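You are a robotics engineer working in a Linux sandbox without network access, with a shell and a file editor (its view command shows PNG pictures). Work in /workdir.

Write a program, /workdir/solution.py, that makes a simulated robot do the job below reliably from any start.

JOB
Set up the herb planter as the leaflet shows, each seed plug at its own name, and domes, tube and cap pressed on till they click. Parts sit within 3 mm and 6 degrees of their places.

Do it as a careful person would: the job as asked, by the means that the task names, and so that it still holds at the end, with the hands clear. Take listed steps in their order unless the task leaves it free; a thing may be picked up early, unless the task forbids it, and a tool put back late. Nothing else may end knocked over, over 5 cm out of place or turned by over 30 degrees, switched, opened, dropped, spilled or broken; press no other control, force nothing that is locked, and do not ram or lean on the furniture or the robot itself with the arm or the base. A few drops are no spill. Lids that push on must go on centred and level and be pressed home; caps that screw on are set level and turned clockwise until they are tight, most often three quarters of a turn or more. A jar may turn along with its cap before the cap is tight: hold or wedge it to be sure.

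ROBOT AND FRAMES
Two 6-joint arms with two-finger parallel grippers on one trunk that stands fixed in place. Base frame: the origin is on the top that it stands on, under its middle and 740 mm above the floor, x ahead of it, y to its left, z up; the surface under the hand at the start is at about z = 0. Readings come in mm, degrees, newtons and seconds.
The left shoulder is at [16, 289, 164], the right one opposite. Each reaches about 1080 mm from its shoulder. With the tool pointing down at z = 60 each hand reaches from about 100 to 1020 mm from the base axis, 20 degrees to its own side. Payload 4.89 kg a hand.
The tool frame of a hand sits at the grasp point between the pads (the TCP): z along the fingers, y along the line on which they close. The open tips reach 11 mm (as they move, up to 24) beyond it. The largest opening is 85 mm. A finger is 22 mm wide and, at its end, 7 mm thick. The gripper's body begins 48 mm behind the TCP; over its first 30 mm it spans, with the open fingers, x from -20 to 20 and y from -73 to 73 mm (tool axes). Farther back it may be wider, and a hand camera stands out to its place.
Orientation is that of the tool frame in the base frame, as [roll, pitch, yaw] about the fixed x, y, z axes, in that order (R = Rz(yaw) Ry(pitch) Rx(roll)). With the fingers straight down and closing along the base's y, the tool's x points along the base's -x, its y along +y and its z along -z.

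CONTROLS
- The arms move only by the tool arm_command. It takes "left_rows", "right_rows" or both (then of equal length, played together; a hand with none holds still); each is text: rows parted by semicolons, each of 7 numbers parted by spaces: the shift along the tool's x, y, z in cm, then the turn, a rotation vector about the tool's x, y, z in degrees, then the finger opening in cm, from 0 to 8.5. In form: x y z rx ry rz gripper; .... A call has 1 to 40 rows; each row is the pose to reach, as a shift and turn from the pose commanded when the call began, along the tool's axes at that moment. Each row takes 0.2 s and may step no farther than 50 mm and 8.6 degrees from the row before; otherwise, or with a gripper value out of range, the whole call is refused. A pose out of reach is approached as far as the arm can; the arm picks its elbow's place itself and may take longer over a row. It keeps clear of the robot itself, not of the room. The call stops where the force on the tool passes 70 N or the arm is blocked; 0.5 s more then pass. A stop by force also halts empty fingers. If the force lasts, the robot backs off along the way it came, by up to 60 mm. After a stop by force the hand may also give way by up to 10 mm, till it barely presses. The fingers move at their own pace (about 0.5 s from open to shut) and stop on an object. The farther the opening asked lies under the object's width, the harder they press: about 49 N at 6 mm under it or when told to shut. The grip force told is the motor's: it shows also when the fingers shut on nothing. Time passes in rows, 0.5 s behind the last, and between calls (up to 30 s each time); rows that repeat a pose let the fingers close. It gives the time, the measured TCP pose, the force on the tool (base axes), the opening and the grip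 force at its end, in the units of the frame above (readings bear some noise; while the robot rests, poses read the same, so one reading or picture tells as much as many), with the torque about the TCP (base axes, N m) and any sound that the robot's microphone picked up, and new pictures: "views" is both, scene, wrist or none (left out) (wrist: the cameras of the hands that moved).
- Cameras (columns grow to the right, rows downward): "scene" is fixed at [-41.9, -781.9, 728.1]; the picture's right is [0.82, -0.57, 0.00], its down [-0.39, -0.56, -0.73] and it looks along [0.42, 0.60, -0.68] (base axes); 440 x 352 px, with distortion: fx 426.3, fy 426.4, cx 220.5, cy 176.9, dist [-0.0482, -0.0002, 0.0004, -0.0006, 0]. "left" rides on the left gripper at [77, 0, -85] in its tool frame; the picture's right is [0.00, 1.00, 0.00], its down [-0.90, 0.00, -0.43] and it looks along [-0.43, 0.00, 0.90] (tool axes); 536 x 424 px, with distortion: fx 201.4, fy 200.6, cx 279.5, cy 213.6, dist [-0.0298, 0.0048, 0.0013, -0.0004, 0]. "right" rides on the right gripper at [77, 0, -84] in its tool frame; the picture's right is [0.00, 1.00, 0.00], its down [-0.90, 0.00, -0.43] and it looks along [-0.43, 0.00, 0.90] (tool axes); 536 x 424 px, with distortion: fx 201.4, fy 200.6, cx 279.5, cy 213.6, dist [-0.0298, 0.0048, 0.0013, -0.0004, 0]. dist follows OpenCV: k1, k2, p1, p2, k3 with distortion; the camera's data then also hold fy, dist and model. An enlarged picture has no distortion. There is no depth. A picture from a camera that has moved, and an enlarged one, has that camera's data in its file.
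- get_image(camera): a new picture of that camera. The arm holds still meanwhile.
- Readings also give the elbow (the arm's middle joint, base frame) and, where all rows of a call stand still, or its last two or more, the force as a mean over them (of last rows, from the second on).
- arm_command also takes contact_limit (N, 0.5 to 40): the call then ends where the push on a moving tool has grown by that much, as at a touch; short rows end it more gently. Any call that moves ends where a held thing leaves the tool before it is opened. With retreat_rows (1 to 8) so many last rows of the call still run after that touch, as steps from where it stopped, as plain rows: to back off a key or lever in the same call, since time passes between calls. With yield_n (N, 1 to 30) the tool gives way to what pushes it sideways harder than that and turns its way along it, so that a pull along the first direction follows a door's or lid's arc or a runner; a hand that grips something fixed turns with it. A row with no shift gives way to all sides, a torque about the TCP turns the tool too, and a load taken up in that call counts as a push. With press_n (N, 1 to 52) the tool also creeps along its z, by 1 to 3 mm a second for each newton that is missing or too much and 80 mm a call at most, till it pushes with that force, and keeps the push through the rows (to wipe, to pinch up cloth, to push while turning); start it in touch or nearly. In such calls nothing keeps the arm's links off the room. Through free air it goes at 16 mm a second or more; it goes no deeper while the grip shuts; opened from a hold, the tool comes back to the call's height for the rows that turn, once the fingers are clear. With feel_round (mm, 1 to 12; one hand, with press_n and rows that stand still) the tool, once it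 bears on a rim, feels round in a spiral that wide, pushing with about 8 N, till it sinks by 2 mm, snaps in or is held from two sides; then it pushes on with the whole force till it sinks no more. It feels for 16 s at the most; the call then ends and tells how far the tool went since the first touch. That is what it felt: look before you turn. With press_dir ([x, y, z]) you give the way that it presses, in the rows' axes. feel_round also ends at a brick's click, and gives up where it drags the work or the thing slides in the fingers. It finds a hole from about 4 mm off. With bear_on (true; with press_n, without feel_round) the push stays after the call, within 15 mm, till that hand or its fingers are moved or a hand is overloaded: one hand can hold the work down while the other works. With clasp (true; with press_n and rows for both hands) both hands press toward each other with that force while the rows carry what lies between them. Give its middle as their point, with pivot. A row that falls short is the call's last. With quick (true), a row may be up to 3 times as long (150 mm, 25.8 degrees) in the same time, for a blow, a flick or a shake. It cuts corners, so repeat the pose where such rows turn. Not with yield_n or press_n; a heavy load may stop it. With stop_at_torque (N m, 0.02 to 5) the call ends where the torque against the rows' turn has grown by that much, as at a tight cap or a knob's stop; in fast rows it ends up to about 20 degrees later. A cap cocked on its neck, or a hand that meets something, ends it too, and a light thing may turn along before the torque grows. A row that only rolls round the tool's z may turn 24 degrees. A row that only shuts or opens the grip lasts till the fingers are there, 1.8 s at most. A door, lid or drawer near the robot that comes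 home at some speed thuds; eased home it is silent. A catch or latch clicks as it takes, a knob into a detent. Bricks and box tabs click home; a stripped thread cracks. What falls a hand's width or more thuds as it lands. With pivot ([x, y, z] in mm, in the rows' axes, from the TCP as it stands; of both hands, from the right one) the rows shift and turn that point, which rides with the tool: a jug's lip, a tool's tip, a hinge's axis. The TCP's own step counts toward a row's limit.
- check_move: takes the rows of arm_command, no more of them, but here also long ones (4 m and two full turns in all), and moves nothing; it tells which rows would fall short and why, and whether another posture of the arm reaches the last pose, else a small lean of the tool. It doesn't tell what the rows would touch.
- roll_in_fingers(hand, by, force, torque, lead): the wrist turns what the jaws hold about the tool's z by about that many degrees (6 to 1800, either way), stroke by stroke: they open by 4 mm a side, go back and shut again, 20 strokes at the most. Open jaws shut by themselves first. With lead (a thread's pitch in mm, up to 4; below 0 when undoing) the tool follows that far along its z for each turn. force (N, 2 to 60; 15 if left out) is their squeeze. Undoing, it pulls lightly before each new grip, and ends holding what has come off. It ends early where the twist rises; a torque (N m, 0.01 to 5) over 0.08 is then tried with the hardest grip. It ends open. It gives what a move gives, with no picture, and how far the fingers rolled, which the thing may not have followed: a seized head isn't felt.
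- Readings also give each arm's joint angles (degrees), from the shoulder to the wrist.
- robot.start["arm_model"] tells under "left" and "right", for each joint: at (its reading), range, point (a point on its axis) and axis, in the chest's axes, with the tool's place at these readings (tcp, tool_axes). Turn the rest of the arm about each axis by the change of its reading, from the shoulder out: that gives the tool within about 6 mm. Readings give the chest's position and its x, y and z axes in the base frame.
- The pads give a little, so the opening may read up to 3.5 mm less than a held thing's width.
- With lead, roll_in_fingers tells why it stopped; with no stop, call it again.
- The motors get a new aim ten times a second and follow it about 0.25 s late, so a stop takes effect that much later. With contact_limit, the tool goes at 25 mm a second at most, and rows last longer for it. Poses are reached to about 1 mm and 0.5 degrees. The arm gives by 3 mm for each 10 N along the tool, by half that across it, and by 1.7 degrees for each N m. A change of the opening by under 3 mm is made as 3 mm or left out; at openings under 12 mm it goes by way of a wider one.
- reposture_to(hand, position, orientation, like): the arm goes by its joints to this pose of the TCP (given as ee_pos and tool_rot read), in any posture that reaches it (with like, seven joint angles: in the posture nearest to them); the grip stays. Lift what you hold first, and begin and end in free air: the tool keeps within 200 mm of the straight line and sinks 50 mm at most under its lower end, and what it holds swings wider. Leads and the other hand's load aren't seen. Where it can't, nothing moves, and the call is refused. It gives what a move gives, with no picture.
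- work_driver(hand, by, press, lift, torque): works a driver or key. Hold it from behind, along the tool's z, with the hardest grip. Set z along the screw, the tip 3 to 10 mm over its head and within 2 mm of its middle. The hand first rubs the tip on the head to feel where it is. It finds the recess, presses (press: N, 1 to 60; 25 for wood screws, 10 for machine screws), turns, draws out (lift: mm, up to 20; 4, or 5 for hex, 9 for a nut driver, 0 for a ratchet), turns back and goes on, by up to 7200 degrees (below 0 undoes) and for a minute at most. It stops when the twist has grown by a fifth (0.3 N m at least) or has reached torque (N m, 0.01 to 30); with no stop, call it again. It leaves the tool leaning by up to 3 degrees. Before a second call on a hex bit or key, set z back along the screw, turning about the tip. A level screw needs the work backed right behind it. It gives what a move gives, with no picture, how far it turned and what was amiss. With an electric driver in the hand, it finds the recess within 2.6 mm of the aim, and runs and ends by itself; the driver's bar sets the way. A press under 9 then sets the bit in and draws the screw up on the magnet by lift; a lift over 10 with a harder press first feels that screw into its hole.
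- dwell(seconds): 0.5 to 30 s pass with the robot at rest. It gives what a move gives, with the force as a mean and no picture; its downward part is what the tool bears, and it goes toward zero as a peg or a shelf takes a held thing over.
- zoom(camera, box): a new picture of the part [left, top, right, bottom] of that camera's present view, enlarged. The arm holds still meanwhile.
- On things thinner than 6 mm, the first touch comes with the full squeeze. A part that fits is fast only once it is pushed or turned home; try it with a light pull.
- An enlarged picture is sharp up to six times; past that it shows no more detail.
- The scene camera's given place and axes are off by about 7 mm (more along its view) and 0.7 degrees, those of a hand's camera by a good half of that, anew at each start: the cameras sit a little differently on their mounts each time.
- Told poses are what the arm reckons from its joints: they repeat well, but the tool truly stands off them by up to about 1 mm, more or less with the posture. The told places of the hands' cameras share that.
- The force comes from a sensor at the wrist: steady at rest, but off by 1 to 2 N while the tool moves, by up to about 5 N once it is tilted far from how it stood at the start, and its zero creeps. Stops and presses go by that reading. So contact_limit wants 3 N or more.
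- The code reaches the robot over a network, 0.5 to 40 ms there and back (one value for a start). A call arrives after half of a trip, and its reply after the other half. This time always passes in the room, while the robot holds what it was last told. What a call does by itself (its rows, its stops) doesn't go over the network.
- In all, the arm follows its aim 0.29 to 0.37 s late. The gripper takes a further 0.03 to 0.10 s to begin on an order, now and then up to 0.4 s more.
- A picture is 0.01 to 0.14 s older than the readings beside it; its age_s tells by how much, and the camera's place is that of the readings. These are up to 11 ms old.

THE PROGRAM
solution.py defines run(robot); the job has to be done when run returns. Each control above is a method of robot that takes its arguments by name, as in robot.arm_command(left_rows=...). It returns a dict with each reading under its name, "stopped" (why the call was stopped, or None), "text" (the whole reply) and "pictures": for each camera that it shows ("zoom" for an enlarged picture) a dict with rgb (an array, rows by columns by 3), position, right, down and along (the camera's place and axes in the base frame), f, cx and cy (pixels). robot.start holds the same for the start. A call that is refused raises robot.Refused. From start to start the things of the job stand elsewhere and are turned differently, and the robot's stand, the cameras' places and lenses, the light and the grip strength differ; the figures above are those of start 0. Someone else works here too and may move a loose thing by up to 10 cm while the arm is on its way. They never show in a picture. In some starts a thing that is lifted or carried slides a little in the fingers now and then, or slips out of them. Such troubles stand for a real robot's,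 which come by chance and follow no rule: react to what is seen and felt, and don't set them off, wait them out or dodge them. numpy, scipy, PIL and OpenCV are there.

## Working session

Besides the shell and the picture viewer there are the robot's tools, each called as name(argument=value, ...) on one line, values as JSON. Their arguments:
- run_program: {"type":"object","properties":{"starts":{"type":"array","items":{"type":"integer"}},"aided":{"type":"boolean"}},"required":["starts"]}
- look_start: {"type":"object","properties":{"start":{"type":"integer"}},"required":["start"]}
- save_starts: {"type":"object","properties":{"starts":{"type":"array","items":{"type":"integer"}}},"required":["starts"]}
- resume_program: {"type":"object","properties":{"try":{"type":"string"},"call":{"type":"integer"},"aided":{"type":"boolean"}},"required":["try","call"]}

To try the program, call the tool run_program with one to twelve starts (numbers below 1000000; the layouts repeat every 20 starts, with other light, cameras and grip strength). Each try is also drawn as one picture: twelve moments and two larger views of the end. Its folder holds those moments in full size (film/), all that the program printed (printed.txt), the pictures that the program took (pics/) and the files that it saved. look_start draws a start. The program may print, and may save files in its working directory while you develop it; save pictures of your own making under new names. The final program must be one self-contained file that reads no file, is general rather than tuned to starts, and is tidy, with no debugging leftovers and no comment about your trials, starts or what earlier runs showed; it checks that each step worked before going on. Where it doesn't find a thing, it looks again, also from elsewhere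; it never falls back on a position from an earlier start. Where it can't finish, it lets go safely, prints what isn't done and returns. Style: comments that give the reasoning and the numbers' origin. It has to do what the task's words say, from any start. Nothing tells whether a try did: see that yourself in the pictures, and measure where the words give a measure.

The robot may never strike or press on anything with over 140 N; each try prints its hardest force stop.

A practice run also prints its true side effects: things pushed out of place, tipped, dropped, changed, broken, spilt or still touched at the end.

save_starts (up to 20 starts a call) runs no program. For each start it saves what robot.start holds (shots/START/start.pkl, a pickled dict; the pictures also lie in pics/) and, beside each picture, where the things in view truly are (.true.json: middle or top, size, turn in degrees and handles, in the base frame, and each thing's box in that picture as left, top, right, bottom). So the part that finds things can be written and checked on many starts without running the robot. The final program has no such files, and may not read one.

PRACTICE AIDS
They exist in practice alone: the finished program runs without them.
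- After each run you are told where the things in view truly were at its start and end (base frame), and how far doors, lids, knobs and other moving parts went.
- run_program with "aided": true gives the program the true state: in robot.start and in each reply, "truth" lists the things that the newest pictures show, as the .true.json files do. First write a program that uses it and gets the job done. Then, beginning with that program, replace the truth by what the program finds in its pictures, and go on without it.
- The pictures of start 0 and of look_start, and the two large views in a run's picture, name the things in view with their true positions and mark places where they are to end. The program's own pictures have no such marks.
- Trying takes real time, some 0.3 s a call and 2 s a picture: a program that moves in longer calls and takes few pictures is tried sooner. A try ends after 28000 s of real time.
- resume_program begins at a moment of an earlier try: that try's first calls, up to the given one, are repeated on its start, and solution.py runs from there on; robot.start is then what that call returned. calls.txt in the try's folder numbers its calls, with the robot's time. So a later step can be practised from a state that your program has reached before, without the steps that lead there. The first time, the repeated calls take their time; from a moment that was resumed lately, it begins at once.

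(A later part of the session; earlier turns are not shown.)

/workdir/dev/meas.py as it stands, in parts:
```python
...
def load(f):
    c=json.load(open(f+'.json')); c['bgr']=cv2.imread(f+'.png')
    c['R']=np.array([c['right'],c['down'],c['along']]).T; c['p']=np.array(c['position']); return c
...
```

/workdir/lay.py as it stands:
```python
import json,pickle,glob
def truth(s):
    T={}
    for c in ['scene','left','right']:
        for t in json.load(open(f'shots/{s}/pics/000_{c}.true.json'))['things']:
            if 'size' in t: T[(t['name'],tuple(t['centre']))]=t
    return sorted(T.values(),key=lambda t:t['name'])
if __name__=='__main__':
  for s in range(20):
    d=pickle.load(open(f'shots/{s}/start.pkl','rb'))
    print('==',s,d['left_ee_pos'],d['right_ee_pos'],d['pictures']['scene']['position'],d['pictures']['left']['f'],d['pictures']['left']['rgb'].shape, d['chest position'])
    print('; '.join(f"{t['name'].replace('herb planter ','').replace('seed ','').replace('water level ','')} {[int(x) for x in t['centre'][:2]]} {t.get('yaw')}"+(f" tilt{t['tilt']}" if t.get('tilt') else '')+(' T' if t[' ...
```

run_program(starts=[0,1,2,4,14,18], aided=true)

```text
start 0: the program ran to its end; ended at 54 s after 53 calls; force stops 0; side effects: none; picture: runs/010_start0/film.png
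truly, at the start (base frame, mm): herb trough middle [320.0, -151.0, 40.0], turned 6.0 degrees; cork float middle [309.0, 72.0, 53.0], turned -89.0 degrees; oak pot deck middle [503.0, 155.0, 22.0], turned -89.0 degrees; seed cup middle [397.0, 238.0, 35.0], turned -89.0 degrees; basil seed plug middle [297.0, -508.0, 29.0], turned -117.0 degrees; seed cup middle [398.0, 156.0, 35.0], turned -89.0 degrees; chives seed plug middle [255.0, -341.0, 29.0], turned -33.0 degrees; seed cup middle [433.0, -32.0, 31.0], turned -25.0 degrees; thyme seed plug middle [293.0, -428.0, 29.0], turned -37.0 degrees; seed dome middle [384.0, -343.0, 22.0], turned -87.0 degrees; seed dome middle [388.0, -423.0, 22.0], turned -87.0 degrees; seed dome middle [392.0, -503.0, 22.0], turned -87.0 degrees; water level tube middle [307.0, 222.0, 32.0], turned -89.0 degrees; filler cap middle [488.0, -418.0, 13.0], turned -87.0 degrees; first herb planter tray middle [403.0, 153.0, 8.0], turned -89.0 degrees; herb planter leaflet middle [685.0, -157.0, 133.0], turned -88.0 degrees
truly, at the end (base frame, mm): herb trough middle [320.0, -151.0, 40.0], turned 6.0 degrees; cork float middle [415.0, -162.0, 65.0], turned -81.0 degrees; oak pot deck middle [334.0, -166.0, 76.0], turned -5.0 degrees; seed cup middle [397.0, 238.0, 35.0], turned -89.0 degrees; basil seed plug middle [297.0, -508.0, 29.0], turned -117.0 degrees; seed cup middle [398.0, 156.0, 35.0], turned -89.0 degrees; chives seed plug middle [255.0, -341.0, 29.0], turned -33.0 degrees; seed cup middle [433.0, -32.0, 31.0], turned -25.0 degrees; thyme seed plug middle [293.0, -428.0, 29.0], turned -37.0 degrees; seed dome middle [384.0, -343.0, 22.0], turned -87.0 degrees; seed dome middle [388.0, -423.0, 22.0], turned -87.0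 degrees; seed dome middle [392.0, -503.0, 22.0], turned -87.0 degrees; water level tube middle [307.0, 222.0, 32.0], turned -89.0 degrees; filler cap middle [488.0, -418.0, 13.0], turned -87.0 degrees; second herb planter tray middle [388.0, -423.0, 6.0], turned -87.0 degrees; herb planter leaflet middle [685.0, -157.0, 133.0], turned -88.0 degrees
cork float
  grip 21.6 [309.0, 72.0, 105.3] [-179.9, 0.0, -180.0] F [-0.9, -0.4, 0.2] w 11.9 48.0 {}
  lift 23.3 [308.8, 71.9, 220.6] [-179.9, 0.0, -180.0] F [0.3, -0.4, -0.5] w 11.9 48.5 {}
   in hand [(array([-0.5,  0.5,  0.3]), 0)]
  touch 31.0 [409.9, -141.8, 117.3] [-179.9, -0.2, -174.3] F [-0.3, -0.5, 0.6] w 11.9 48.4 {'stopped': 'stopped in row 19 (left hand): the force on the tool changed'}
   foot 16.6
  open 32.0 [409.9, -141.7, 117.3] [-179.9, -0.2, -174.3] F [-0.1, -0.4, 0.4] w 26.5 0.1 {}
   -> [([410.0, -141.0, 65.0], [16.0, 114.0], 0)] [ 409.5 -141.6   64.7]
oak pot deck
  grip 45.6 [502.9, 155.0, 39.3] [-179.8, 0.0, 91.0] F [-0.2, -0.4, 0.4] w 56.1 48.7 {}
  lift 47.3 [502.5, 154.8, 148.4] [180.0, 0.0, 91.0] F [-0.3, -0.2, -1.3] w 56.1 48.7 {}
  None 50.3 [320.3, -151.0, 147.9] [179.8, 0.0, -173.9] F [0.2, -0.2, -0.3] w 43.2 0.0 {'stopped': 'stopped in row 12 (left hand): the held thing left the tool; the commanded pose is now the measured one'}
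   in hand []
  LOST 51.6 [320.3, -151.0, 147.8] [179.8, -0.1, -173.9] F [0.1, 0.0, -0.2] w 43.2 0.0 {}
[{'name': 'oak pot deck', 'centre': [334.0, -166.0, 76.0], 'size': [252.0, 56.0, 12.0], 'yaw': -5.0, 'tilt': 0, 'foot_top_z': [70.0, 82.0]}]

start 1: the program ran to its end; ended at 424 s after 383 calls; force stops 0; side effects: none; picture: runs/010_start1/film.png
truly, at the start (base frame, mm): herb trough middle [330.0, -87.0, 40.0], turned -96.0 degrees; cork float middle [255.0, 125.0, 53.0], turned -90.0 degrees; oak pot deck middle [466.0, 203.0, 22.0], turned -105.0 degrees; seed cup middle [345.0, 290.0, 35.0], turned -90.0 degrees; seed cup middle [345.0, 208.0, 35.0], turned -90.0 degrees; chives seed plug middle [202.0, -197.0, 25.0], turned -175.0 degrees; seed cup middle [463.0, -48.0, 31.0], turned 9.0 degrees; thyme seed plug middle [255.0, -385.0, 29.0], turned -40.0 degrees; seed dome middle [316.0, -306.0, 22.0], turned 16.0 degrees; seed dome middle [350.0, -385.0, 22.0], turned -90.0 degrees; seed dome middle [350.0, -465.0, 22.0], turned -90.0 degrees; water level tube middle [255.0, 275.0, 32.0], turned -90.0 degrees; filler cap middle [450.0, -385.0, 13.0], turned -90.0 degrees; herb planter leaflet middle [635.0, -90.0, 133.0], turned -90.0 degrees; first herb planter tray middle [350.0, 205.0, 8.0], turned -90.0 degrees; second herb planter tray middle [350.0, -385.0, 6.0], turned -90.0 degrees
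truly, at the end (base frame, mm): herb trough middle [330.0, -87.0, 40.0], turned -96.0 degrees; cork float middle [321.0, -176.0, 65.0], turned 165.0 degrees; oak pot deck middle [330.0, -87.0, 76.0], turned -96.0 degrees; seed cup middle [339.0, -3.0, 71.0], turned 174.0 degrees; seed cup middle [333.0, -65.0, 71.0], turned -158.0 degrees; seed cup middle [326.0, -126.0, 71.0], turned -81.0 degrees; seed dome middle [339.0, -3.0, 114.0], turned 99.0 degrees; seed dome middle [333.0, -65.0, 114.0], turned -6.0 degrees; seed dome middle [326.0, -126.0, 114.0], turned -6.0 degrees; water level tube middle [321.0, -177.0, 100.0], turned -129.0 degrees; filler cap middle [321.0, -177.0, 128.0], turned -6.0 degrees; blue t-shirt middle [349.0, 456.0, 39.0], its own corners (two of the hem, then the upper outer ends) [[353.0, 378.0, 7.0], [322.0, 461.0, 2.0], [448.0, 475.0, 1.0], [277.0, 399.0, 3.0]], the middle of its top edge [424.0, 516.0, 7.0], 15% lying open; second herb planter tray middle [350.0, -385.0, 6.0], turned -90.0 degrees
e tool changed'}
   foot 81.3
  press8 360.7 [320.3, -182.2, 120.4] [-180.0, -11.9, 84.0] F [-1.0, 0.8, 9.6] w 23.5 50.9 {}
   foot 72.6
  press15 362.3 [320.5, -182.4, 120.3] [179.9, -11.9, 84.0] F [-0.7, 0.2, 14.5] w 23.5 50.5 {}
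   foot 72.5
  ease 363.7 [320.4, -182.0, 120.5] [-180.0, -11.9, 84.0] F [-0.1, 0.1, 3.2] w 23.5 51.2 {}
  open 364.8 [320.4, -181.9, 119.6] [-180.0, -11.9, 84.0] F [-0.7, -0.1, 0.5] w 38.0 0.0 {}
  top touch 369.3 [320.8, -177.3, 153.3] [179.7, -0.1, 84.1] F [0.5, 0.1, 1.1] w 0.0 41.0 {'stopped': 'stopped in row 8 (left hand): the force on the tool changed '}
  press10 370.9 [321.0, -177.2, 153.1] [179.6, 0.1, 84.1] F [0.4, -0.5, 9.1] w 0.0 41.3 {}
  press20 372.6 [321.4, -177.5, 152.8] [179.5, 0.1, 84.1] F [-0.6, 0.7, 19.2] w 0.0 40.7 {}
  press30 374.2 [320.6, -177.4, 151.7] [179.5, 0.0, 84.1] F [-3.7, 6.2, 31.0] w 0.0 41.0 {'heard': 'snap'}
  ease 375.6 [320.6, -177.4, 152.0] [179.7, -0.1, 84.1] F [0.4, -0.2, 0.7] w 0.0 41.2 {}
   -> [([321.0, -176.0, 100.0], [72.0, 128.0], 0)] [ 320.1 -181.5   63.8]
filler cap
  grip 394.9 [450.8, -384.9, 31.3] [-180.0, 0.2, -179.9] F [-0.3, 0.3, -0.2] w 30.7 50.9 {}
  lift 396.8 [449.6, -384.6, 175.7] [-180.0, 0.2, -179.9] F [-0.1, 0.1, -1.1] w 30.7 50.7 {}
   in hand [(array([ 0.9, -0.1,  1.4]), 0)]
  touch 402.6 [320.1, -177.1, 155.1] [-179.6, 0.1, -95.9] F [0.1, 0.0, -0.2] w 30.7 51.0 {'stopped': 'stopped in row 6 (right hand): the force on the tool changed'}
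   foot 128.3
  press8 404.2 [320.8, -176.5, 147.9] [-179.5, 0.0, -95.9] F [-0.1, -0.2, 4.2] w 30.7 50.5 {}
   foot 121.1
  press15 405.9 [321.0, -176.4, 147.5] [-179.4, 0.1, -95.9] F [0.2, 0.1, 13.8] w 30.7 51.2 {}
   foot 120.7
  ease 407.3 [320.8, -176.5, 148.0] [-179.6, 0.0, -95.9] F [-0.1, 0.2, 3.1] w 30.7 51.1 {}
  open 408.3 [320.7, -176.6, 147.6] [-179.6, 0.0, -95.9] F [0.1, 0.0, -0.5] w 44.7 0.0 {}
  top touch 412.5 [320.6, -176.6, 161.3] [-179.9, -0.1, -95.9] F [0.1, 0.3, 1.4] w 0.0 41.3 {'stopped': 'stopped in row 7 (right hand): the force on the tool changed'}
  press10 414.1 [321.0, -176.3, 161.1] [-179.8, -0.1, -95.9] F [-2.2, -0.7, 11.2] w 0.0 40.9 {}
  press20 415.8 [321.2, -176.0, 161.1] [-179.8, -0.1, -95.9] F [-4.7, -2.0, 21.8] w 0.0 40.4 {}
  press30 417.4 [320.7, -176.2, 159.9] [-179.8, -0.1, -95.9] F [-7.1, -3.4, 30.0] w 0.0 40.5 {'heard': 'snap'}
  ease 418.8 [320.6, -176.3, 160.2] [-179.9, -0.1, -95.9] F [0.3, 0.1, 0.4] w 0.0 41.4 {}
   -> [([321.0, -177.0, 128.0], [119.0, 136.0], 0)] [ 320.6 -176.5   63.8]

start 2: the program ran to its end; ended at 436 s after 378 calls; force stops 0; side effects: none; picture: runs/010_start2/film.png
truly, at the start (base frame, mm): herb trough middle [407.0, -132.0, 40.0], turned -173.0 degrees; cork float middle [300.0, 122.0, 53.0], turned -89.0 degrees; oak pot deck middle [565.0, 229.0, 17.0], turned -152.0 degrees; seed cup middle [387.0, 289.0, 35.0], turned -89.0 degrees; basil seed plug middle [291.0, -465.0, 29.0], turned -123.0 degrees; seed cup middle [389.0, 207.0, 35.0], turned -89.0 degrees; chives seed plug middle [296.0, -278.0, 29.0], turned -162.0 degrees; seed cup middle [517.0, -19.0, 31.0], turned -162.0 degrees; thyme seed plug middle [295.0, -385.0, 29.0], turned -43.0 degrees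; seed dome middle [393.0, -309.0, 22.0], turned -93.0 degrees; seed dome middle [390.0, -389.0, 22.0], turned -93.0 degrees; seed dome middle [386.0, -469.0, 22.0], turned -93.0 degrees; water level tube middle [297.0, 272.0, 32.0], turned -89.0 degrees; filler cap middle [490.0, -394.0, 13.0], turned -93.0 degrees; herb planter leaflet middle [675.0, -98.0, 133.0], turned -90.0 degrees; first herb planter tray middle [394.0, 204.0, 8.0], turned -89.0 degrees
truly, at the end (base frame, mm): herb trough middle [406.0, -132.0, 40.0], turned -173.0 degrees; cork float middle [317.0, -142.0, 65.0], turned -82.0 degrees; oak pot deck middle [405.0, -132.0, 76.0], turned -173.0 degrees; seed cup middle [488.0, -122.0, 71.0], turned -79.0 degrees; seed cup middle [427.0, -129.0, 71.0], turned -83.0 degrees; seed cup middle [366.0, -137.0, 71.0], turned -69.0 degrees; seed dome middle [488.0, -122.0, 114.0], turned -6.0 degrees; seed dome middle [427.0, -129.0, 114.0], turned -86.0 degrees; seed dome middle [366.0, -137.0, 114.0], turned -86.0 degrees; water level tube middle [316.0, -143.0, 100.0], turned -81.0 degrees; filler cap middle [316.0, -143.0, 128.0], turned -73.0 degrees; blue t-shirt middle [399.0, 455.0, 39.0], its own corners (two of the hem, then the upper outer ends) [[403.0, 378.0, 7.0], [372.0, 461.0, 2.0], [499.0, 475.0, 1.0], [327.0, 399.0, 3.0]], the middle of its top edge [474.0, 516.0, 7.0], 15% lying open; second herb planter tray middle [390.0, -389.0, 6.0], turned -93.0 degrees
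 26.8 {'stopped': 'stopped in row 6 (left hand): the force on the tool changed '}
  press10 380.7 [312.9, -143.7, 158.6] [-179.2, -0.6, -172.2] F [-0.4, -0.1, 10.0] w 0.0 27.1 {}
OFF [-1.   1.8  0. ]
  press20 382.3 [313.1, -144.6, 157.8] [-179.0, -0.3, -172.2] F [1.1, 0.7, 19.2] w 0.0 27.0 {}
  press30 383.9 [314.6, -145.1, 156.3] [-178.7, 0.1, -172.2] F [3.5, -0.7, 27.1] w 0.0 26.7 {}
OFF [-5.8 -2.   0. ]
  press40 385.6 [318.9, -142.6, 151.5] [-179.1, 1.0, -172.0] F [13.3, 9.6, 35.1] w 0.0 27.2 {'heard': 'snap'}
OFF [5.6 0.9 0. ]
  ease 387.0 [313.3, -143.5, 151.9] [-179.3, -0.7, -172.2] F [2.2, -0.1, 3.5] w 0.0 26.8 {}
   -> [([316.0, -142.0, 100.0], [72.0, 128.0], 0)] [ 317.7 -143.    64.3]
filler cap
OFF [-0.88       -1.99567418  0.8       ]
OFF [ 7.6  -0.24  6.08]
OFF [-2.72 -0.96  2.48]
OFF [-5.52  2.56 -4.24]
OFF [-2.4   1.04  0.08]
OFF [-1.92        0.56        0.22172226]
  grip 406.4 [490.8, -393.8, 30.8] [-179.7, 1.9, 178.9] F [0.7, 0.7, 0.4] w 30.7 36.0 {}
OFF [ 4.32       -0.72       -0.25827774]
  lift 408.3 [484.6, -393.1, 175.1] [-179.7, 2.1, 178.9] F [0.6, 0.3, -0.3] w 30.7 36.7 {}
OFF [-3.78332292 -2.85459273  6.4       ]
TROUGH MOVED [407.0, -132.0, 40.0] [406.0, -132.0, 40.0]
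   in hand [(array([ 1.7, -0.9,  0.6]), 1)]
  touch 416.1 [317.9, -142.2, 154.9] [-179.6, 2.1, -174.0] F [0.5, 0.8, 1.6] w 30.7 36.5 {'stopped': 'stopped in row 6 (right hand): the force on the tool changed'}
   foot 128.1
  press8 417.8 [317.8, -142.2, 154.8] [-179.7, 2.1, -174.0] F [-0.3, 0.0, 8.3] w 30.7 37.0 {}
   foot 128.0
  press15 419.4 [318.1, -142.4, 154.7] [-180.0, 2.2, -174.0] F [0.0, 2.2, 13.2] w 30.7 37.1 {}
   foot 127.9
  ease 420.8 [317.6, -142.4, 154.9] [-179.6, 2.1, -174.0] F [1.0, 0.7, 1.6] w 30.7 37.1 {}
  open 421.9 [317.6, -142.4, 154.8] [-179.6, 2.1, -174.0] F [0.5, 0.4, 1.0] w 44.8 0.0 {}
  top touch 425.6 [317.9, -142.2, 167.7] [-179.6, 2.1, -174.0] F [0.2, 0.7, 1.4] w 0.0 29.5 {'stopped': 'stopped in row 5 (right hand): the force on the tool changed'}
  press10 427.2 [318.0, -142.1, 167.1] [-179.6, 2.0, -174.0] F [-1.7, -1.1, 11.0] w 0.0 29.5 {}
  press20 428.8 [318.0, -142.0, 166.6] [-179.7, 1.9, -173.9] F [-3.8, -2.5, 21.3] w 0.0 29.4 {}
  press30 430.4 [317.8, -141.9, 159.4] [-179.7, 1.6, -174.0] F [-7.3, -0.4, 26.1] w 0.0 26.6 {'heard': 'snap'}
  ease 431.9 [318.3, -142.1, 160.1] [-179.6, 2.0, -174.0] F [-0.1, -0.1, 1.9] w 0.0 29.0 {}
   -> [([316.0, -143.0, 128.0], [119.0, 136.0], 0)] [ 316.7 -143.    63.8]
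OFF [ 8.96 -0.24 -1.92]

start 4: the program ran to its end; ended at 435 s after 382 calls; force stops 0; side effects: none; picture: runs/010_start4/film.png
truly, at the start (base frame, mm): herb trough middle [334.0, -127.0, 40.0], turned -90.0 degrees; cork float middle [254.0, 77.0, 53.0], turned -88.0 degrees; oak pot deck middle [446.0, 165.0, 22.0], turned -88.0 degrees; seed cup middle [338.0, 246.0, 35.0], turned -88.0 degrees; basil seed plug middle [260.0, -532.0, 29.0], turned -120.0 degrees; seed cup middle [341.0, 164.0, 35.0], turned -88.0 degrees; chives seed plug middle [217.0, -224.0, 25.0], turned -163.0 degrees; seed cup middle [457.0, -249.0, 31.0], turned -170.0 degrees; thyme seed plug middle [261.0, -452.0, 29.0], turned -40.0 degrees; seed dome middle [329.0, -349.0, 22.0], turned 147.0 degrees; seed dome middle [356.0, -453.0, 22.0], turned -90.0 degrees; seed dome middle [355.0, -533.0, 22.0], turned -90.0 degrees; water level tube middle [248.0, 227.0, 32.0], turned -88.0 degrees; filler cap middle [456.0, -453.0, 13.0], turned -90.0 degrees; first herb planter tray middle [346.0, 161.0, 8.0], turned -88.0 degrees; herb planter leaflet middle [638.0, -135.0, 133.0], turned -90.0 degrees
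truly, at the end (base frame, mm): herb trough middle [334.0, -127.0, 40.0], turned -90.0 degrees; cork float middle [335.0, -217.0, 65.0], turned -173.0 degrees; oak pot deck middle [334.0, -128.0, 76.0], turned -90.0 degrees; seed cup middle [334.0, -43.0, 71.0], turned -156.0 degrees; seed cup middle [334.0, -106.0, 71.0], turned -179.0 degrees; seed cup middle [334.0, -168.0, 71.0], turned 101.0 degrees; seed dome middle [334.0, -43.0, 114.0], turned -125.0 degrees; seed dome middle [334.0, -106.0, 114.0], turned -1.0 degrees; seed dome middle [334.0, -168.0, 114.0], turned 0.0 degrees; water level tube middle [334.0, -218.0, 100.0], turned -108.0 degrees; filler cap middle [334.0, -218.0, 128.0], turned 0.0 degrees; second herb planter tray middle [356.0, -453.0, 6.0], turned -90.0 degrees; blue t-shirt middle [349.0, 406.0, 39.0], its own corners (two of the hem, then the upper outer ends) [[353.0, 328.0, 7.0], [322.0, 411.0, 2.0], [448.0, 425.0, 1.0], [277.0, 349.0, 3.0]], the middle of its top edge [424.0, 466.0, 7.0], 15% lying open

   foot 74.1
  press15 373.8 [334.7, -224.5, 121.5] [180.0, -10.8, 90.0] F [-1.4, 1.5, 14.0] w 23.2 40.7 {}
   foot 73.7
  ease 375.2 [334.7, -224.3, 121.8] [180.0, -10.5, 90.0] F [0.0, -0.6, 2.9] w 23.2 40.6 {}
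  open 376.2 [334.5, -224.2, 120.4] [180.0, -10.5, 90.0] F [-0.1, -1.1, 0.4] w 38.0 0.0 {}
OFF [-0.48 -1.84  0.64]
  top touch 380.8 [333.9, -221.0, 152.4] [-179.9, 1.3, 90.0] F [0.1, -0.8, 2.1] w 0.0 33.2 {'stopped': 'stopped in row 8 (left hand): the force on the tool changed '}
OFF [0.2        2.05634652 0.        ]
  press10 382.4 [334.3, -221.2, 152.0] [180.0, 1.8, 90.0] F [-2.0, -0.2, 10.5] w 0.0 30.9 {}
  press20 384.0 [334.4, -222.0, 151.1] [179.8, 1.9, 90.0] F [-1.5, 0.0, 19.9] w 0.0 30.9 {}
  press30 385.6 [334.1, -221.7, 150.2] [179.9, 2.0, 90.0] F [-5.2, 4.8, 29.1] w 0.0 30.9 {'heard': 'snap'}
  ease 387.0 [334.3, -220.9, 151.0] [-180.0, 1.7, 90.0] F [-1.7, -1.3, 3.0] w 0.0 31.3 {}
   -> [([335.0, -218.0, 100.0], [72.0, 128.0], 0)] [ 334.  -222.1   63.8]
filler cap
OFF [-0.32       -2.18006177  0.08      ]
OFF [ 0.32 -1.2  19.2 ]
  grip 406.1 [456.7, -453.0, 30.6] [-180.0, 0.2, -179.9] F [-0.2, 0.5, 0.2] w 30.8 40.7 {}
  lift 407.9 [455.9, -452.5, 175.0] [-180.0, 0.2, -179.9] F [-0.1, -0.2, -0.4] w 30.8 40.7 {}
   in hand [(array([1.6, 0.4, 0.8]), 0)]
  touch 414.1 [334.1, -217.0, 147.1] [-179.9, 0.2, -89.9] F [-0.7, 0.1, 1.5] w 30.8 40.9 {'stopped': 'stopped in row 8 (right hand): the force on the tool changed'}
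   foot 120.3
  press8 415.7 [334.6, -216.9, 147.0] [-179.8, 0.2, -89.9] F [-1.2, -0.4, 8.3] w 30.8 40.1 {}
   foot 120.2
  press15 417.3 [334.6, -216.9, 146.9] [-179.7, 0.1, -89.9] F [-1.5, -1.1, 13.7] w 30.8 40.3 {}
   foot 120.1
  ease 418.7 [333.8, -216.9, 147.1] [-179.9, 0.1, -89.9] F [0.1, -0.2, 0.7] w 30.8 40.8 {}
  open 419.7 [333.8, -216.9, 147.1] [-179.9, 0.1, -89.9] F [0.0, 0.0, 0.3] w 44.8 0.0 {}
  top touch 423.8 [334.2, -216.4, 161.3] [-179.8, 0.1, -90.0] F [0.4, 0.1, 1.7] w 0.0 31.0 {'stopped': 'stopped in row 7 (right hand): the force on the tool changed'}
  press10 425.4 [334.7, -216.3, 161.0] [-179.7, 0.1, -90.0] F [-0.9, -0.6, 10.7] w 0.0 30.9 {}
  press20 427.0 [334.8, -216.6, 160.9] [-179.6, 0.2, -89.9] F [-1.5, 0.4, 21.6] w 0.0 31.0 {}
  press30 428.6 [334.9, -216.7, 159.6] [-179.8, 0.1, -89.9] F [-6.8, -2.0, 30.7] w 0.0 31.3 {'heard': 'snap'}
  ease 430.0 [334.7, -216.8, 160.0] [-179.8, 0.1, -90.0] F [0.2, 0.0, 0.5] w 0.0 30.8 {}
   -> [([334.0, -218.0, 128.0], [119.0, 136.0], 0)] [ 334.  -217.    63.8]

start 14: the program ran to its end; ended at 441 s after 380 calls; force stops 0; side effects: none; picture: runs/010_start14/film.png
truly, at the start (base frame, mm): herb trough middle [324.0, -25.0, 40.0], turned -173.0 degrees; cork float middle [205.0, 238.0, 53.0], turned -90.0 degrees; oak pot deck middle [458.0, 343.0, 18.0], turned 147.0 degrees; seed cup middle [294.0, 404.0, 35.0], turned -90.0 degrees; basil seed plug middle [202.0, -390.0, 29.0], turned -118.0 degrees; seed cup middle [294.0, 322.0, 35.0], turned -90.0 degrees; chives seed plug middle [143.0, -107.0, 25.0], turned -130.0 degrees; seed cup middle [370.0, 117.0, 31.0], turned 110.0 degrees; thyme seed plug middle [199.0, -310.0, 29.0], turned -38.0 degrees; seed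 dome middle [302.0, -199.0, 22.0], turned -71.0 degrees; seed dome middle [294.0, -306.0, 22.0], turned -88.0 degrees; seed dome middle [297.0, -386.0, 22.0], turned -88.0 degrees; water level tube middle [204.0, 388.0, 32.0], turned -90.0 degrees; filler cap middle [394.0, -302.0, 13.0], turned -88.0 degrees; herb planter leaflet middle [589.0, 13.0, 133.0], turned -89.0 degrees; blue t-shirt middle [299.0, 555.0, 39.0], its own corners (two of the hem, then the upper outer ends) [[303.0, 478.0, 7.0], [272.0, 561.0, 2.0], [399.0, 575.0, 1.0], [227.0, 499.0, 3.0]], the middle of its top edge [374.0, 616.0, 7.0], 15% lying open
truly, at the end (base frame, mm): herb trough middle [323.0, -24.0, 40.0], turned -173.0 degrees; cork float middle [235.0, -34.0, 65.0], turned -12.0 degrees; oak pot deck middle [323.0, -24.0, 76.0], turned -173.0 degrees; seed cup middle [407.0, -14.0, 71.0], turned -57.0 degrees; seed cup middle [345.0, -21.0, 71.0], turned -38.0 degrees; seed cup middle [283.0, -29.0, 71.0], turned -164.0 degrees; seed dome middle [407.0, -14.0, 114.0], turned 23.0 degrees; seed dome middle [345.0, -21.0, 114.0], turned -127.0 degrees; seed dome middle [283.0, -29.0, 114.0], turned -113.0 degrees; water level tube middle [234.0, -35.0, 100.0], turned -39.0 degrees; filler cap middle [234.0, -35.0, 128.0], turned -80.0 degrees; blue t-shirt middle [299.0, 555.0, 39.0], its own corners (two of the hem, then the upper outer ends) [[303.0, 478.0, 7.0], [272.0, 561.0, 2.0], [399.0, 575.0, 1.0], [227.0, 499.0, 3.0]], the middle of its top edge [374.0, 616.0, 7.0], 15% lying open; second herb planter tray middle [294.0, -306.0, 6.0], turned -88.0 degrees; first herb planter tray middle [299.0, 319.0, 8.0], turned -90.0 degrees
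ress15 378.0 [250.9, -32.6, 119.4] [-178.2, -31.0, -173.3] F [-2.7, 1.6, 14.4] w 22.6 47.2 {}
   foot 74.9
  ease 379.4 [250.9, -32.3, 119.8] [-178.2, -30.7, -173.2] F [-0.4, -0.8, 1.8] w 22.6 46.6 {}
  open 380.5 [250.9, -32.3, 119.7] [-178.2, -30.7, -173.2] F [0.6, -0.9, 0.8] w 37.4 0.0 {}
OFF [ 1.968 -1.232 -0.16 ]
  top touch 385.5 [239.3, -34.9, 153.2] [-178.3, 1.5, -172.4] F [0.8, -0.1, 1.4] w 0.0 37.9 {'stopped': 'stopped in row 8 (left hand): the force on the tool changed '}
OFF [-1.93013666  1.71237885  0.        ]
  press10 387.2 [239.9, -35.6, 152.5] [-178.2, 1.8, -172.4] F [1.2, 0.7, 9.9] w 0.0 37.0 {}
  press20 388.9 [240.1, -35.0, 151.5] [-178.3, 1.8, -172.4] F [-0.9, 4.4, 19.4] w 0.0 37.1 {'heard': 'snap'}
  ease 390.4 [239.6, -34.8, 152.0] [-178.3, 1.5, -172.4] F [-0.2, -0.2, 3.2] w 0.0 37.9 {}
OFF [ 1.33589067 -1.67009692  0.88      ]
   -> [([235.0, -34.0, 100.0], [72.0, 128.0], 0)] [247.6 -34.4  60.5]
filler cap
OFF [ 2.72       -3.81159664 -4.24      ]
OFF [ 6.56 -0.24 12.64]
  grip 408.8 [394.1, -302.6, 30.9] [-179.9, 0.1, -179.9] F [0.0, -1.3, -0.2] w 30.8 46.8 {}
  lift 410.7 [393.7, -301.8, 174.5] [-179.9, 0.1, -179.9] F [0.1, 0.0, -0.9] w 30.8 46.9 {}
TROUGH MOVED [324.0, -25.0, 40.0] [323.0, -24.0, 40.0]
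   in hand [(array([ 0.7, -0. ,  0.7]), 0)]
  touch 418.4 [233.6, -34.8, 154.0] [-180.0, 0.0, -173.0] F [0.1, -0.4, -0.2] w 30.8 46.6 {'stopped': 'stopped in row 6 (right hand): the force on the tool changed'}
   foot 127.2
  press8 420.1 [234.6, -35.1, 150.3] [-179.9, 0.2, -173.0] F [2.1, 1.0, 0.5] w 30.8 45.7 {}
   foot 123.5
  press15 421.8 [234.0, -34.8, 146.9] [-179.9, 0.1, -173.0] F [-0.5, 0.1, 13.0] w 30.8 46.6 {}
   foot 120.1
  ease 423.2 [234.0, -34.7, 147.7] [-179.8, 0.0, -173.0] F [-0.1, -0.3, 3.4] w 30.8 46.8 {}
  open 424.3 [233.8, -35.0, 146.9] [-179.8, 0.0, -173.0] F [0.0, -0.6, -0.5] w 44.9 0.1 {}
  top touch 428.6 [233.9, -34.3, 161.4] [-179.8, 0.1, -173.0] F [0.4, -0.5, 1.1] w 0.0 36.8 {'stopped': 'stopped in row 7 (right hand): the force on the tool changed'}
  press10 430.3 [234.1, -34.6, 161.1] [-180.0, 0.2, -173.0] F [-0.3, -0.2, 9.7] w 0.0 36.7 {}
  press20 432.0 [234.4, -34.3, 160.9] [-180.0, 0.1, -172.9] F [-2.7, -1.6, 20.7] w 0.0 36.8 {}
  press30 433.7 [234.3, -34.3, 159.8] [-180.0, 0.1, -172.9] F [-5.1, -3.6, 28.5] w 0.0 37.2 {'heard': 'snap'}
  ease 435.1 [234.2, -34.6, 160.1] [-180.0, 0.1, -173.0] F [-0.2, 1.4, 3.4] w 0.0 36.6 {}
   -> [([234.0, -35.0, 128.0], [119.0, 136.0], 0)] [233.7 -35.   63.8]

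start 18: the program ran to its end; ended at 166 s after 156 calls; force stops 0; side effects: none; picture: runs/010_start18/film.png
truly, at the start (base frame, mm): herb trough middle [321.0, -137.0, 40.0], turned 1.0 degrees; cork float middle [262.0, 73.0, 53.0], turned -87.0 degrees; oak pot deck middle [510.0, 212.0, 20.0], turned -169.0 degrees; seed cup middle [342.0, 243.0, 35.0], turned -87.0 degrees; basil seed plug middle [261.0, -524.0, 29.0], turned -121.0 degrees; seed cup middle [347.0, 161.0, 35.0], turned -87.0 degrees; chives seed plug middle [258.0, -262.0, 25.0], turned 49.0 degrees; seed cup middle [342.0, 53.0, 35.0], turned -21.0 degrees; thyme seed plug middle [262.0, -444.0, 29.0], turned -41.0 degrees; seed dome middle [330.0, -349.0, 22.0], turned -175.0 degrees; seed dome middle [357.0, -445.0, 22.0], turned -91.0 degrees; seed dome middle [356.0, -525.0, 22.0], turned -91.0 degrees; water level tube middle [253.0, 223.0, 32.0], turned -87.0 degrees; filler cap middle [457.0, -446.0, 13.0], turned -91.0 degrees; herb planter leaflet middle [641.0, -122.0, 133.0], turned -91.0 degrees; second herb planter tray middle [357.0, -445.0, 6.0], turned -91.0 degrees
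truly, at the end (base frame, mm): herb trough middle [321.0, -137.0, 40.0], turned 1.0 degrees; cork float middle [410.0, -136.0, 65.0], turned -85.0 degrees; oak pot deck middle [321.0, -137.0, 76.0], turned 1.0 degrees; seed cup middle [237.0, -139.0, 71.0], turned -85.0 degrees; basil seed plug middle [336.0, -494.0, 17.0], turned -60.0 degrees; seed cup middle [298.0, -138.0, 71.0], turned -86.0 degrees; chives seed plug middle [258.0, -262.0, 25.0], turned 49.0 degrees; seed cup middle [362.0, -137.0, 71.0], turned -20.0 degrees; thyme seed plug middle [262.0, -444.0, 29.0], turned -41.0 degrees; seed dome middle [330.0, -349.0, 22.0], turned -175.0 degrees; seed dome middle [359.0, -443.0, 22.0], turned -89.0 degrees; seed dome middle [356.0, -525.0, 22.0], turned -91.0 degrees; water level tube middle [253.0, 223.0, 32.0], turned -87.0 degrees; filler cap middle [457.0, -446.0, 13.0], turned -91.0 degrees; blue t-shirt middle [349.0, 406.0, 39.0], its own corners (two of the hem, then the upper outer ends) [[353.0, 328.0, 7.0], [322.0, 411.0, 2.0], [448.0, 425.0, 1.0], [277.0, 349.0, 3.0]], the middle of its top edge [424.0, 466.0, 7.0], 15% lying open; herb planter leaflet middle [641.0, -122.0, 133.0], turned -91.0 degrees
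0.1, 1.0] F [-0.5, 0.3, 0.3] w 56.0 47.4 {'stopped': 'stopped in row 13 (left hand): the force on the tool changed'}
   foot 73.0
  open 59.6 [320.6, -137.2, 95.9] [-179.9, -0.1, 1.0] F [0.0, 0.1, 0.2] w 70.4 0.0 {}
   -> [([322.0, -137.0, 76.0], [70.0, 82.0], 0)] [ 321.  -137.    59.9]
seed cup
  grip 75.0 [342.1, 243.2, 69.2] [-179.9, -0.2, 180.0] F [0.1, 0.3, 1.4] w 46.7 48.1 {}
  lift 76.7 [341.9, 243.0, 189.7] [180.0, -0.2, 180.0] F [0.0, 0.0, -0.8] w 46.7 47.9 {}
   in hand [(array([ 0.2, -0.3,  0.8]), 0)]
  touch 85.7 [237.4, -139.0, 104.8] [-179.9, 0.0, -179.0] F [0.0, -0.4, 2.2] w 46.7 47.8 {'stopped': 'stopped in row 20 (left hand): the force on the tool changed'}
   foot 40.1
  open 86.8 [237.4, -139.0, 104.8] [-179.9, 0.0, -179.0] F [0.4, -0.2, 0.7] w 61.6 0.0 {}
   -> [([237.0, -139.0, 71.0], [40.0, 101.0], 0)] [ 237.  -138.5   61.7]
seed cup
  grip 99.5 [347.1, 160.8, 69.1] [179.9, 0.0, -180.0] F [0.2, 0.2, 1.4] w 46.7 47.8 {}
  lift 101.2 [346.7, 161.1, 189.8] [179.9, 0.0, -180.0] F [0.2, -0.2, -0.7] w 46.7 48.0 {}
   in hand [(array([ 0.9, -0.6,  1. ]), 0)]
  touch 109.5 [298.9, -137.6, 105.4] [179.9, 0.1, -179.0] F [0.2, -0.6, 1.3] w 46.7 47.7 {'stopped': 'stopped in row 20 (left hand): the force on the tool changed'}
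   foot 40.7
  open 110.6 [298.8, -137.6, 105.3] [179.9, 0.1, -179.0] F [0.0, -0.2, 0.3] w 61.6 0.0 {}
   -> [([298.0, -138.0, 71.0], [40.0, 101.0], 0)] [ 299.  -137.4   61.7]
seed cup
  grip 123.3 [341.7, 52.8, 68.7] [179.8, 0.2, 179.9] F [-0.1, -0.3, 1.4] w 46.4 47.6 {}
  lift 125.0 [342.0, 52.9, 189.3] [179.8, 0.2, 179.9] F [0.0, -0.2, -0.8] w 46.4 47.8 {}
   in hand [(array([-0.1,  0.2,  0. ]), 0)]
  touch 132.8 [361.6, -136.8, 104.5] [-180.0, 0.2, -179.0] F [0.0, -0.2, 1.5] w 46.4 47.6 {'stopped': 'stopped in row 20 (left hand): the force on the tool changed'}
   foot 39.8
  open 133.9 [361.6, -136.8, 104.4] [-180.0, 0.2, -179.0] F [-0.2, -0.1, 0.5] w 61.1 0.1 {}
   -> [([362.0, -137.0, 71.0], [40.0, 101.0], 0)] [ 361.  -136.3   61.7]
basil seed plug
MOVED [261.0, -524.0, 29.0] [336.0, -494.0, 17.0]
  grip 157.3 [336.2, -494.4, 63.8] [-179.8, 0.1, 172.5] F [0.0, -0.2, 0.0] w 24.0 0.0 {}
  lift 159.0 [335.7, -493.9, 186.7] [-179.8, 0.2, 172.5] F [0.4, 0.0, -0.4] w 24.0 0.0 {}
   in hand []
  LOST 164.1 [236.6, -139.0, 185.9] [-179.9, 0.0, -179.0] F [0.2, -0.4, -0.1] w 24.0 0.2 {}
[{'name': 'basil seed plug', 'centre': [336.0, -494.0, 17.0], 'size': [27.0, 27.0, 50.0], 'yaw': -60.0, 'tilt': 90, 'foot_top_z': [2.0, 33.0]}]
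```

```bash
cd /workdir; for s in 1 2 4 14; do echo == $s; grep -e 'in hand' -e MOVED -e feel runs/010_start$s/printed.txt | sed 's/ *in hand \[(array//; s/  */ /g' | cut -c1-200 | tr '\n' ';'; echo; grep snap runs/010_start$s/printed.txt | awk '{printf $1" "}'; echo; done; python3 -c "
import pickle,cv2,numpy as np
L=pickle.load(open('runs/010_start18/log.pkl','rb'))
ims=[]
for l in L[-14:-5]:
    print(l['tag'],l['p'],[(t['centre'],t['tilt']) for t in l['truth'] if 'basil' in t['name']])
    ims.append(l['pic']['rgb'][:420,:,::-1][::-1,::-1])
cv2.imwrite('pics/a.png',np.hstack(ims[2:5]))
"
```

```text
== 1
([-0.4, -0.7, 1.6]), 0)];([ 0.7, -0. , -0. ]), 0)];([-0.5, -0.4, 1. ]), 0)];MOVED [345.0, 208.0, 35.0] [367.0, 135.0, 35.0];([-1.1, -0.2, 1.1]), 0)];([ 0.5, -0.6, -0.1]), 0)];([-0.8, 0.1, -0.4]), 0)];([ 0.2, 0.1, -0.4]), 0)];([0.2, 0.5, 0.3]), 1)];([-0.5, 0.3, -4. ]), 0)];([ 0. , 0.2, -0.1]), 0)];([-0. , 0.1, -0.3]), 0)];([ 0.3, -0.6, -0.3]), 0)];([ 0.9, -0.1, 1.4]), 0)];
press30 press20 touch press30 press30 
== 2
([-0.5, 0.2, 0.5]), 0)];([-0.4, 0. , 1.2]), 5)];([-0. , 0.6, 0.4]), 0)];([1. , 0.2, 0.5]), 0)];([ 0.9, -0.2, 0.9]), 0)];([-0.3, -0.2, -0.9]), 2)];([ 1.1, -0.6, -1.4]), 1)];([-0.5, -0.3, -0.5]), 2)];([ 0.3, -0.9, -0.8]), 1)]; feel 233.7 [487.6, -122.4, 123.5] [-179.7, 1.8, -173.6] F [0.5, 0.7, 1.6] w 46.7 36.7 {'stopped': 'stopped in row 4 (right hand): it sank and bears again, or is held from two sides; the commanded pos;([ 2.6, -1.2, -0.4]), 0)];([ 1.9, -0.7, 0.8]), 0)]; feel 314.0 [367.0, -136.8, 123.0] [-179.5, 2.1, -173.9] F [0.0, 0.6, 1.6] w 47.7 37.1 {'stopped': 'stopped in row 4 (right hand): it sank and bears again, or is held from two sides; the commanded pos;([-0.6, -0.4, 0.3]), 0)]; feel 370.5 [312.1, -143.1, 125.0] [-179.1, -0.2, -172.2] F [5.7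, -1.9, 6.4] w 23.7 37.5 {'the left tool went since the first touch': [-5.5, 0.2, -5.1]};TROUGH MOVED [407.0, -132.0, 40.0] [406.0, -132.0, 40.0];([ 1.7, -0.9, 0.6]), 1)];
press30 press30 feel press40 press30 
== 4
([-0.2, 0.4, 0.1]), 0)];([-1.1, 0.8, 6. ]), 1)];([1.1, 0.2, 0.4]), 0)];([1.3, 0.4, 0.7]), 1)];([ 1.2, -0. , 1.3]), 0)];TROUGH MOVED [334.0, -127.0, 40.0] [334.0, -128.0, 40.0];([-0.2, 0.2, -0.1]), 0)];TROUGH MOVED [334.0, -128.0, 40.0] [334.0, -127.0, 40.0];([ 0.3, 0.1, -0.1]), 0)];([ 0.5, -0. , 0.2]), 1)];([ 0.2, -0.2, 3. ]), 0)]; feel 250.0 [335.3, -41.8, 126.1] [179.9, 0.1, -91.1] F [-2.5, -0.3, 8.8] w 47.2 39.3 {'the right tool went since the first touch': [1.0, 0.7, -0.4]};([ 0. , -0.1, 0.6]), 0)];([0.4, 0.1, 0.2]), 0)];([1.2, 0.7, 1.2]), 0)]; feel 372.2 [334.5, -224.2, 121.9] [-179.9, -10.4, 90.0] F [0.1, -0.9, 1.3] w 23.2 41.1 {'stopped': 'stopped in row 4 (left hand): it sank and bears again, or is held from two sides; the commanded pos;([1.6, 0.4, 0.8]), 0)];
press20 press30 press20 press30 press30 
== 14
([-0.6, 0.2, -0.4]), 0)];([ 0.2, 0.5, -0.2]), 4)];([-1.1, 0.8, 0.1]), 0)];([-1.2, 0.2, 0.2]), 1)];([-1.9, 0.3, 0. ]), 0)];([0.4, 0.4, 0.6]), 1)];([-0.3, -0.3, 0.2]), 0)];([-0.1, 0.7, 0.4]), 1)];([ 0.4, -0.2, -0.2]), 0)];([ 0.8, -0.5, 0.2]), 0)];([ 0.2, -0. , 0.1]), 0)];([0.9, 0.5, 2. ]), 4)]; feel 376.3 [250.6, -32.1, 119.8] [-178.2, -30.8, -173.3] F [-0.6, -0.3, 3.9] w 22.6 47.2 {'stopped': 'stopped in row 4 (left hand): it sank and bears again, or is held from two sides; the commanded p;TROUGH MOVED [324.0, -25.0, 40.0] [323.0, -24.0, 40.0];([ 0.7, -0. , 0.7]), 0)];
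press20 press30 press20 press20 press30 
done seed cup [ 360.5 -136.3  199.8] [([261.0, -524.0, 29.0], 0)]
after seed cup [ 360.5 -136.3  199.8] [([261.0, -524.0, 29.0], 0)]
find [ 359.3 -420.2  339.2] [([261.0, -524.0, 29.0], 0)]
hover basil seed plug [ 266.8 -525.4  103.2] [([336.0, -494.0, 18.0], 90)]
check [ 266.8 -525.4  103.2] [([336.0, -494.0, 17.0], 90)]
check [ 330.  -524.4  330. ] [([336.0, -494.0, 17.0], 90)]
hover basil seed plug [ 335.7 -494.5  100.2] [([336.0, -494.0, 17.0], 90)]
check [ 335.7 -494.5  100.2] [([336.0, -494.0, 17.0], 90)]
pre basil seed plug [ 336.2 -494.4   63.9] [([336.0, -494.0, 17.0], 90)]
```

View /workdir/pics/a.png

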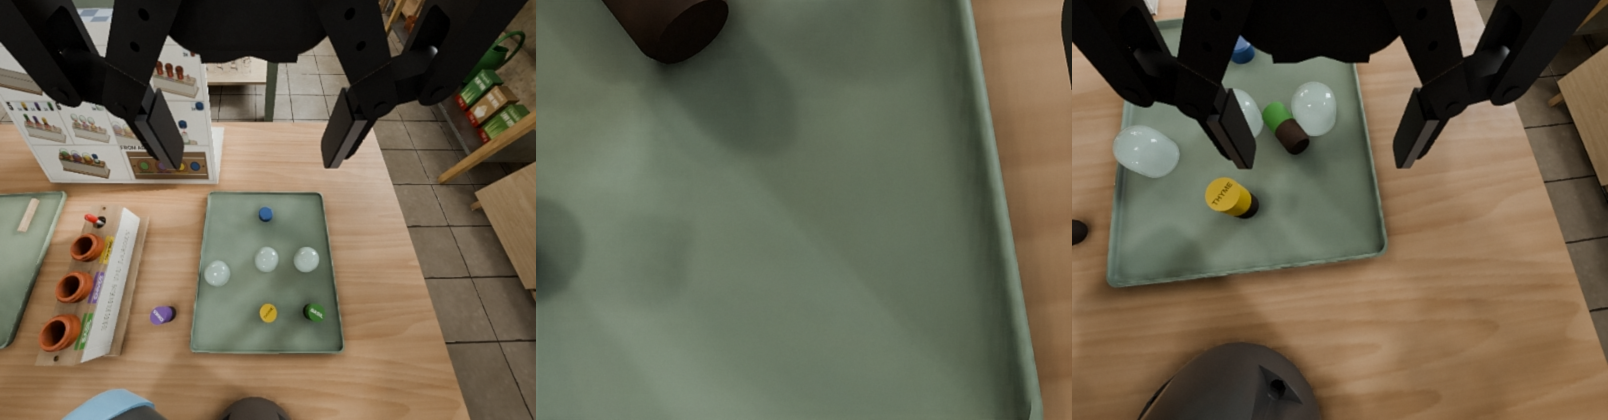

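```bash
cd /workdir; mkdir -p src; cat > dev/col.py <<'E'
import sys; sys.path.insert(0,'/workdir')
import pickle,cv2,numpy as np,glob,json
from lay import truth
from scipy.spatial.transform import Rotation as Rot
def proj(c,P):
    R=np.array([c['right'],c['down'],c['along']]).T; q=(P-c['position'])@R; x=q[...,:2]/q[...,2:]
    if 'dist' in c: r2=(x**2).sum(-1,keepdims=True); x=x*(1-0.0298*r2+0.0048*r2*r2)
    return x*c['f']+[c['cx'],c['cy']]
for s in range(6):
    d=pickle.load(open(f'shots/{s}/start.pkl','rb'))
    for n in('left','right'):
        c=d['pictures'][n]; R=Rot.from_euler('xyz',d[n+'_tool_rot'],degrees=True).as_matrix()
        print(s,n,np.round(R.T@(c['position']-d[n+'_ee_pos']),1),np.round(R.T@c['along'],4),np.round(R.T@c['right'],4),c['f'],c['cx'],c['cy'])
ims=[]
for s in (0,1,2,4,14,18):
    L=pickle.load(open(f'runs/010_start{s}/log.pkl','rb'))
    ims.append(np.hstack([l['pic']['rgb'][:330,:,::-1][::-1,::-1] for l in L[:3]]))
print(L[0]['pic']['f'],L[0]['pic']['cx'],L[0]['pic']['cy'])
cv2.imwrite('pics/a.png',np.vstack(ims))
E
python3 dev/col.py
```

```text
0 left [ 77.4   0.5 -84.3] [-4.312e-01  5.000e-04  9.022e-01] [ 4.e-04  1.e+00 -3.e-04] 201.4 279.5 213.6
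0 right [ 75.5   0.6 -83.6] [-4.313e-01  5.000e-04  9.023e-01] [-1.e-04  1.e+00 -5.e-04] 201.4 279.5 213.6
1 left [ 77.4   0.6 -84.1] [-4.300e-01  5.000e-04  9.029e-01] [-0.e+00  1.e+00 -6.e-04] 201.4 279.5 213.6
1 right [ 75.6   0.3 -83.4] [-4.295e-01  9.000e-04  9.031e-01] [-1.0e-04  1.0e+00 -1.2e-03] 201.4 279.5 213.6
2 left [ 77.6   0.6 -84.5] [-4.310e-01  5.000e-04  9.024e-01] [ 2.e-04  1.e+00 -5.e-04] 201.4 279.5 213.6
2 right [ 75.4   0.2 -83.3] [-0.4313  0.0012  0.9022] [ 5.0e-04  1.0e+00 -1.1e-03] 201.4 279.5 213.6
3 left [ 77.1   0.6 -84.3] [-0.4296 -0.0012  0.903 ] [0.     1.     0.0013] 201.4 279.5 213.6
3 right [ 75.7   0.3 -83.6] [-0.4307 -0.0016  0.9025] [8.0e-04 1.0e+00 2.1e-03] 201.4 279.5 213.6
4 left [ 77.2   0.6 -84.4] [-0.4297 -0.001   0.903 ] [-7.e-04  1.e+00  8.e-04] 201.4 279.5 213.6
4 right [ 75.6   0.4 -83.7] [-4.299e-01 -6.000e-04  9.028e-01] [-3.e-04  1.e+00  5.e-04] 201.4 279.5 213.6
5 left [ 77.4   0.3 -84.2] [-0.4299  0.0013  0.9029] [ 1.6e-03  1.0e+00 -6.0e-04] 201.4 279.5 213.6
5 right [ 75.5   0.5 -83.4] [-0.4302  0.0015  0.9027] [ 1.5e-03  1.0e+00 -9.0e-04] 201.4 279.5 213.6
323.9 267.5 303.7
```

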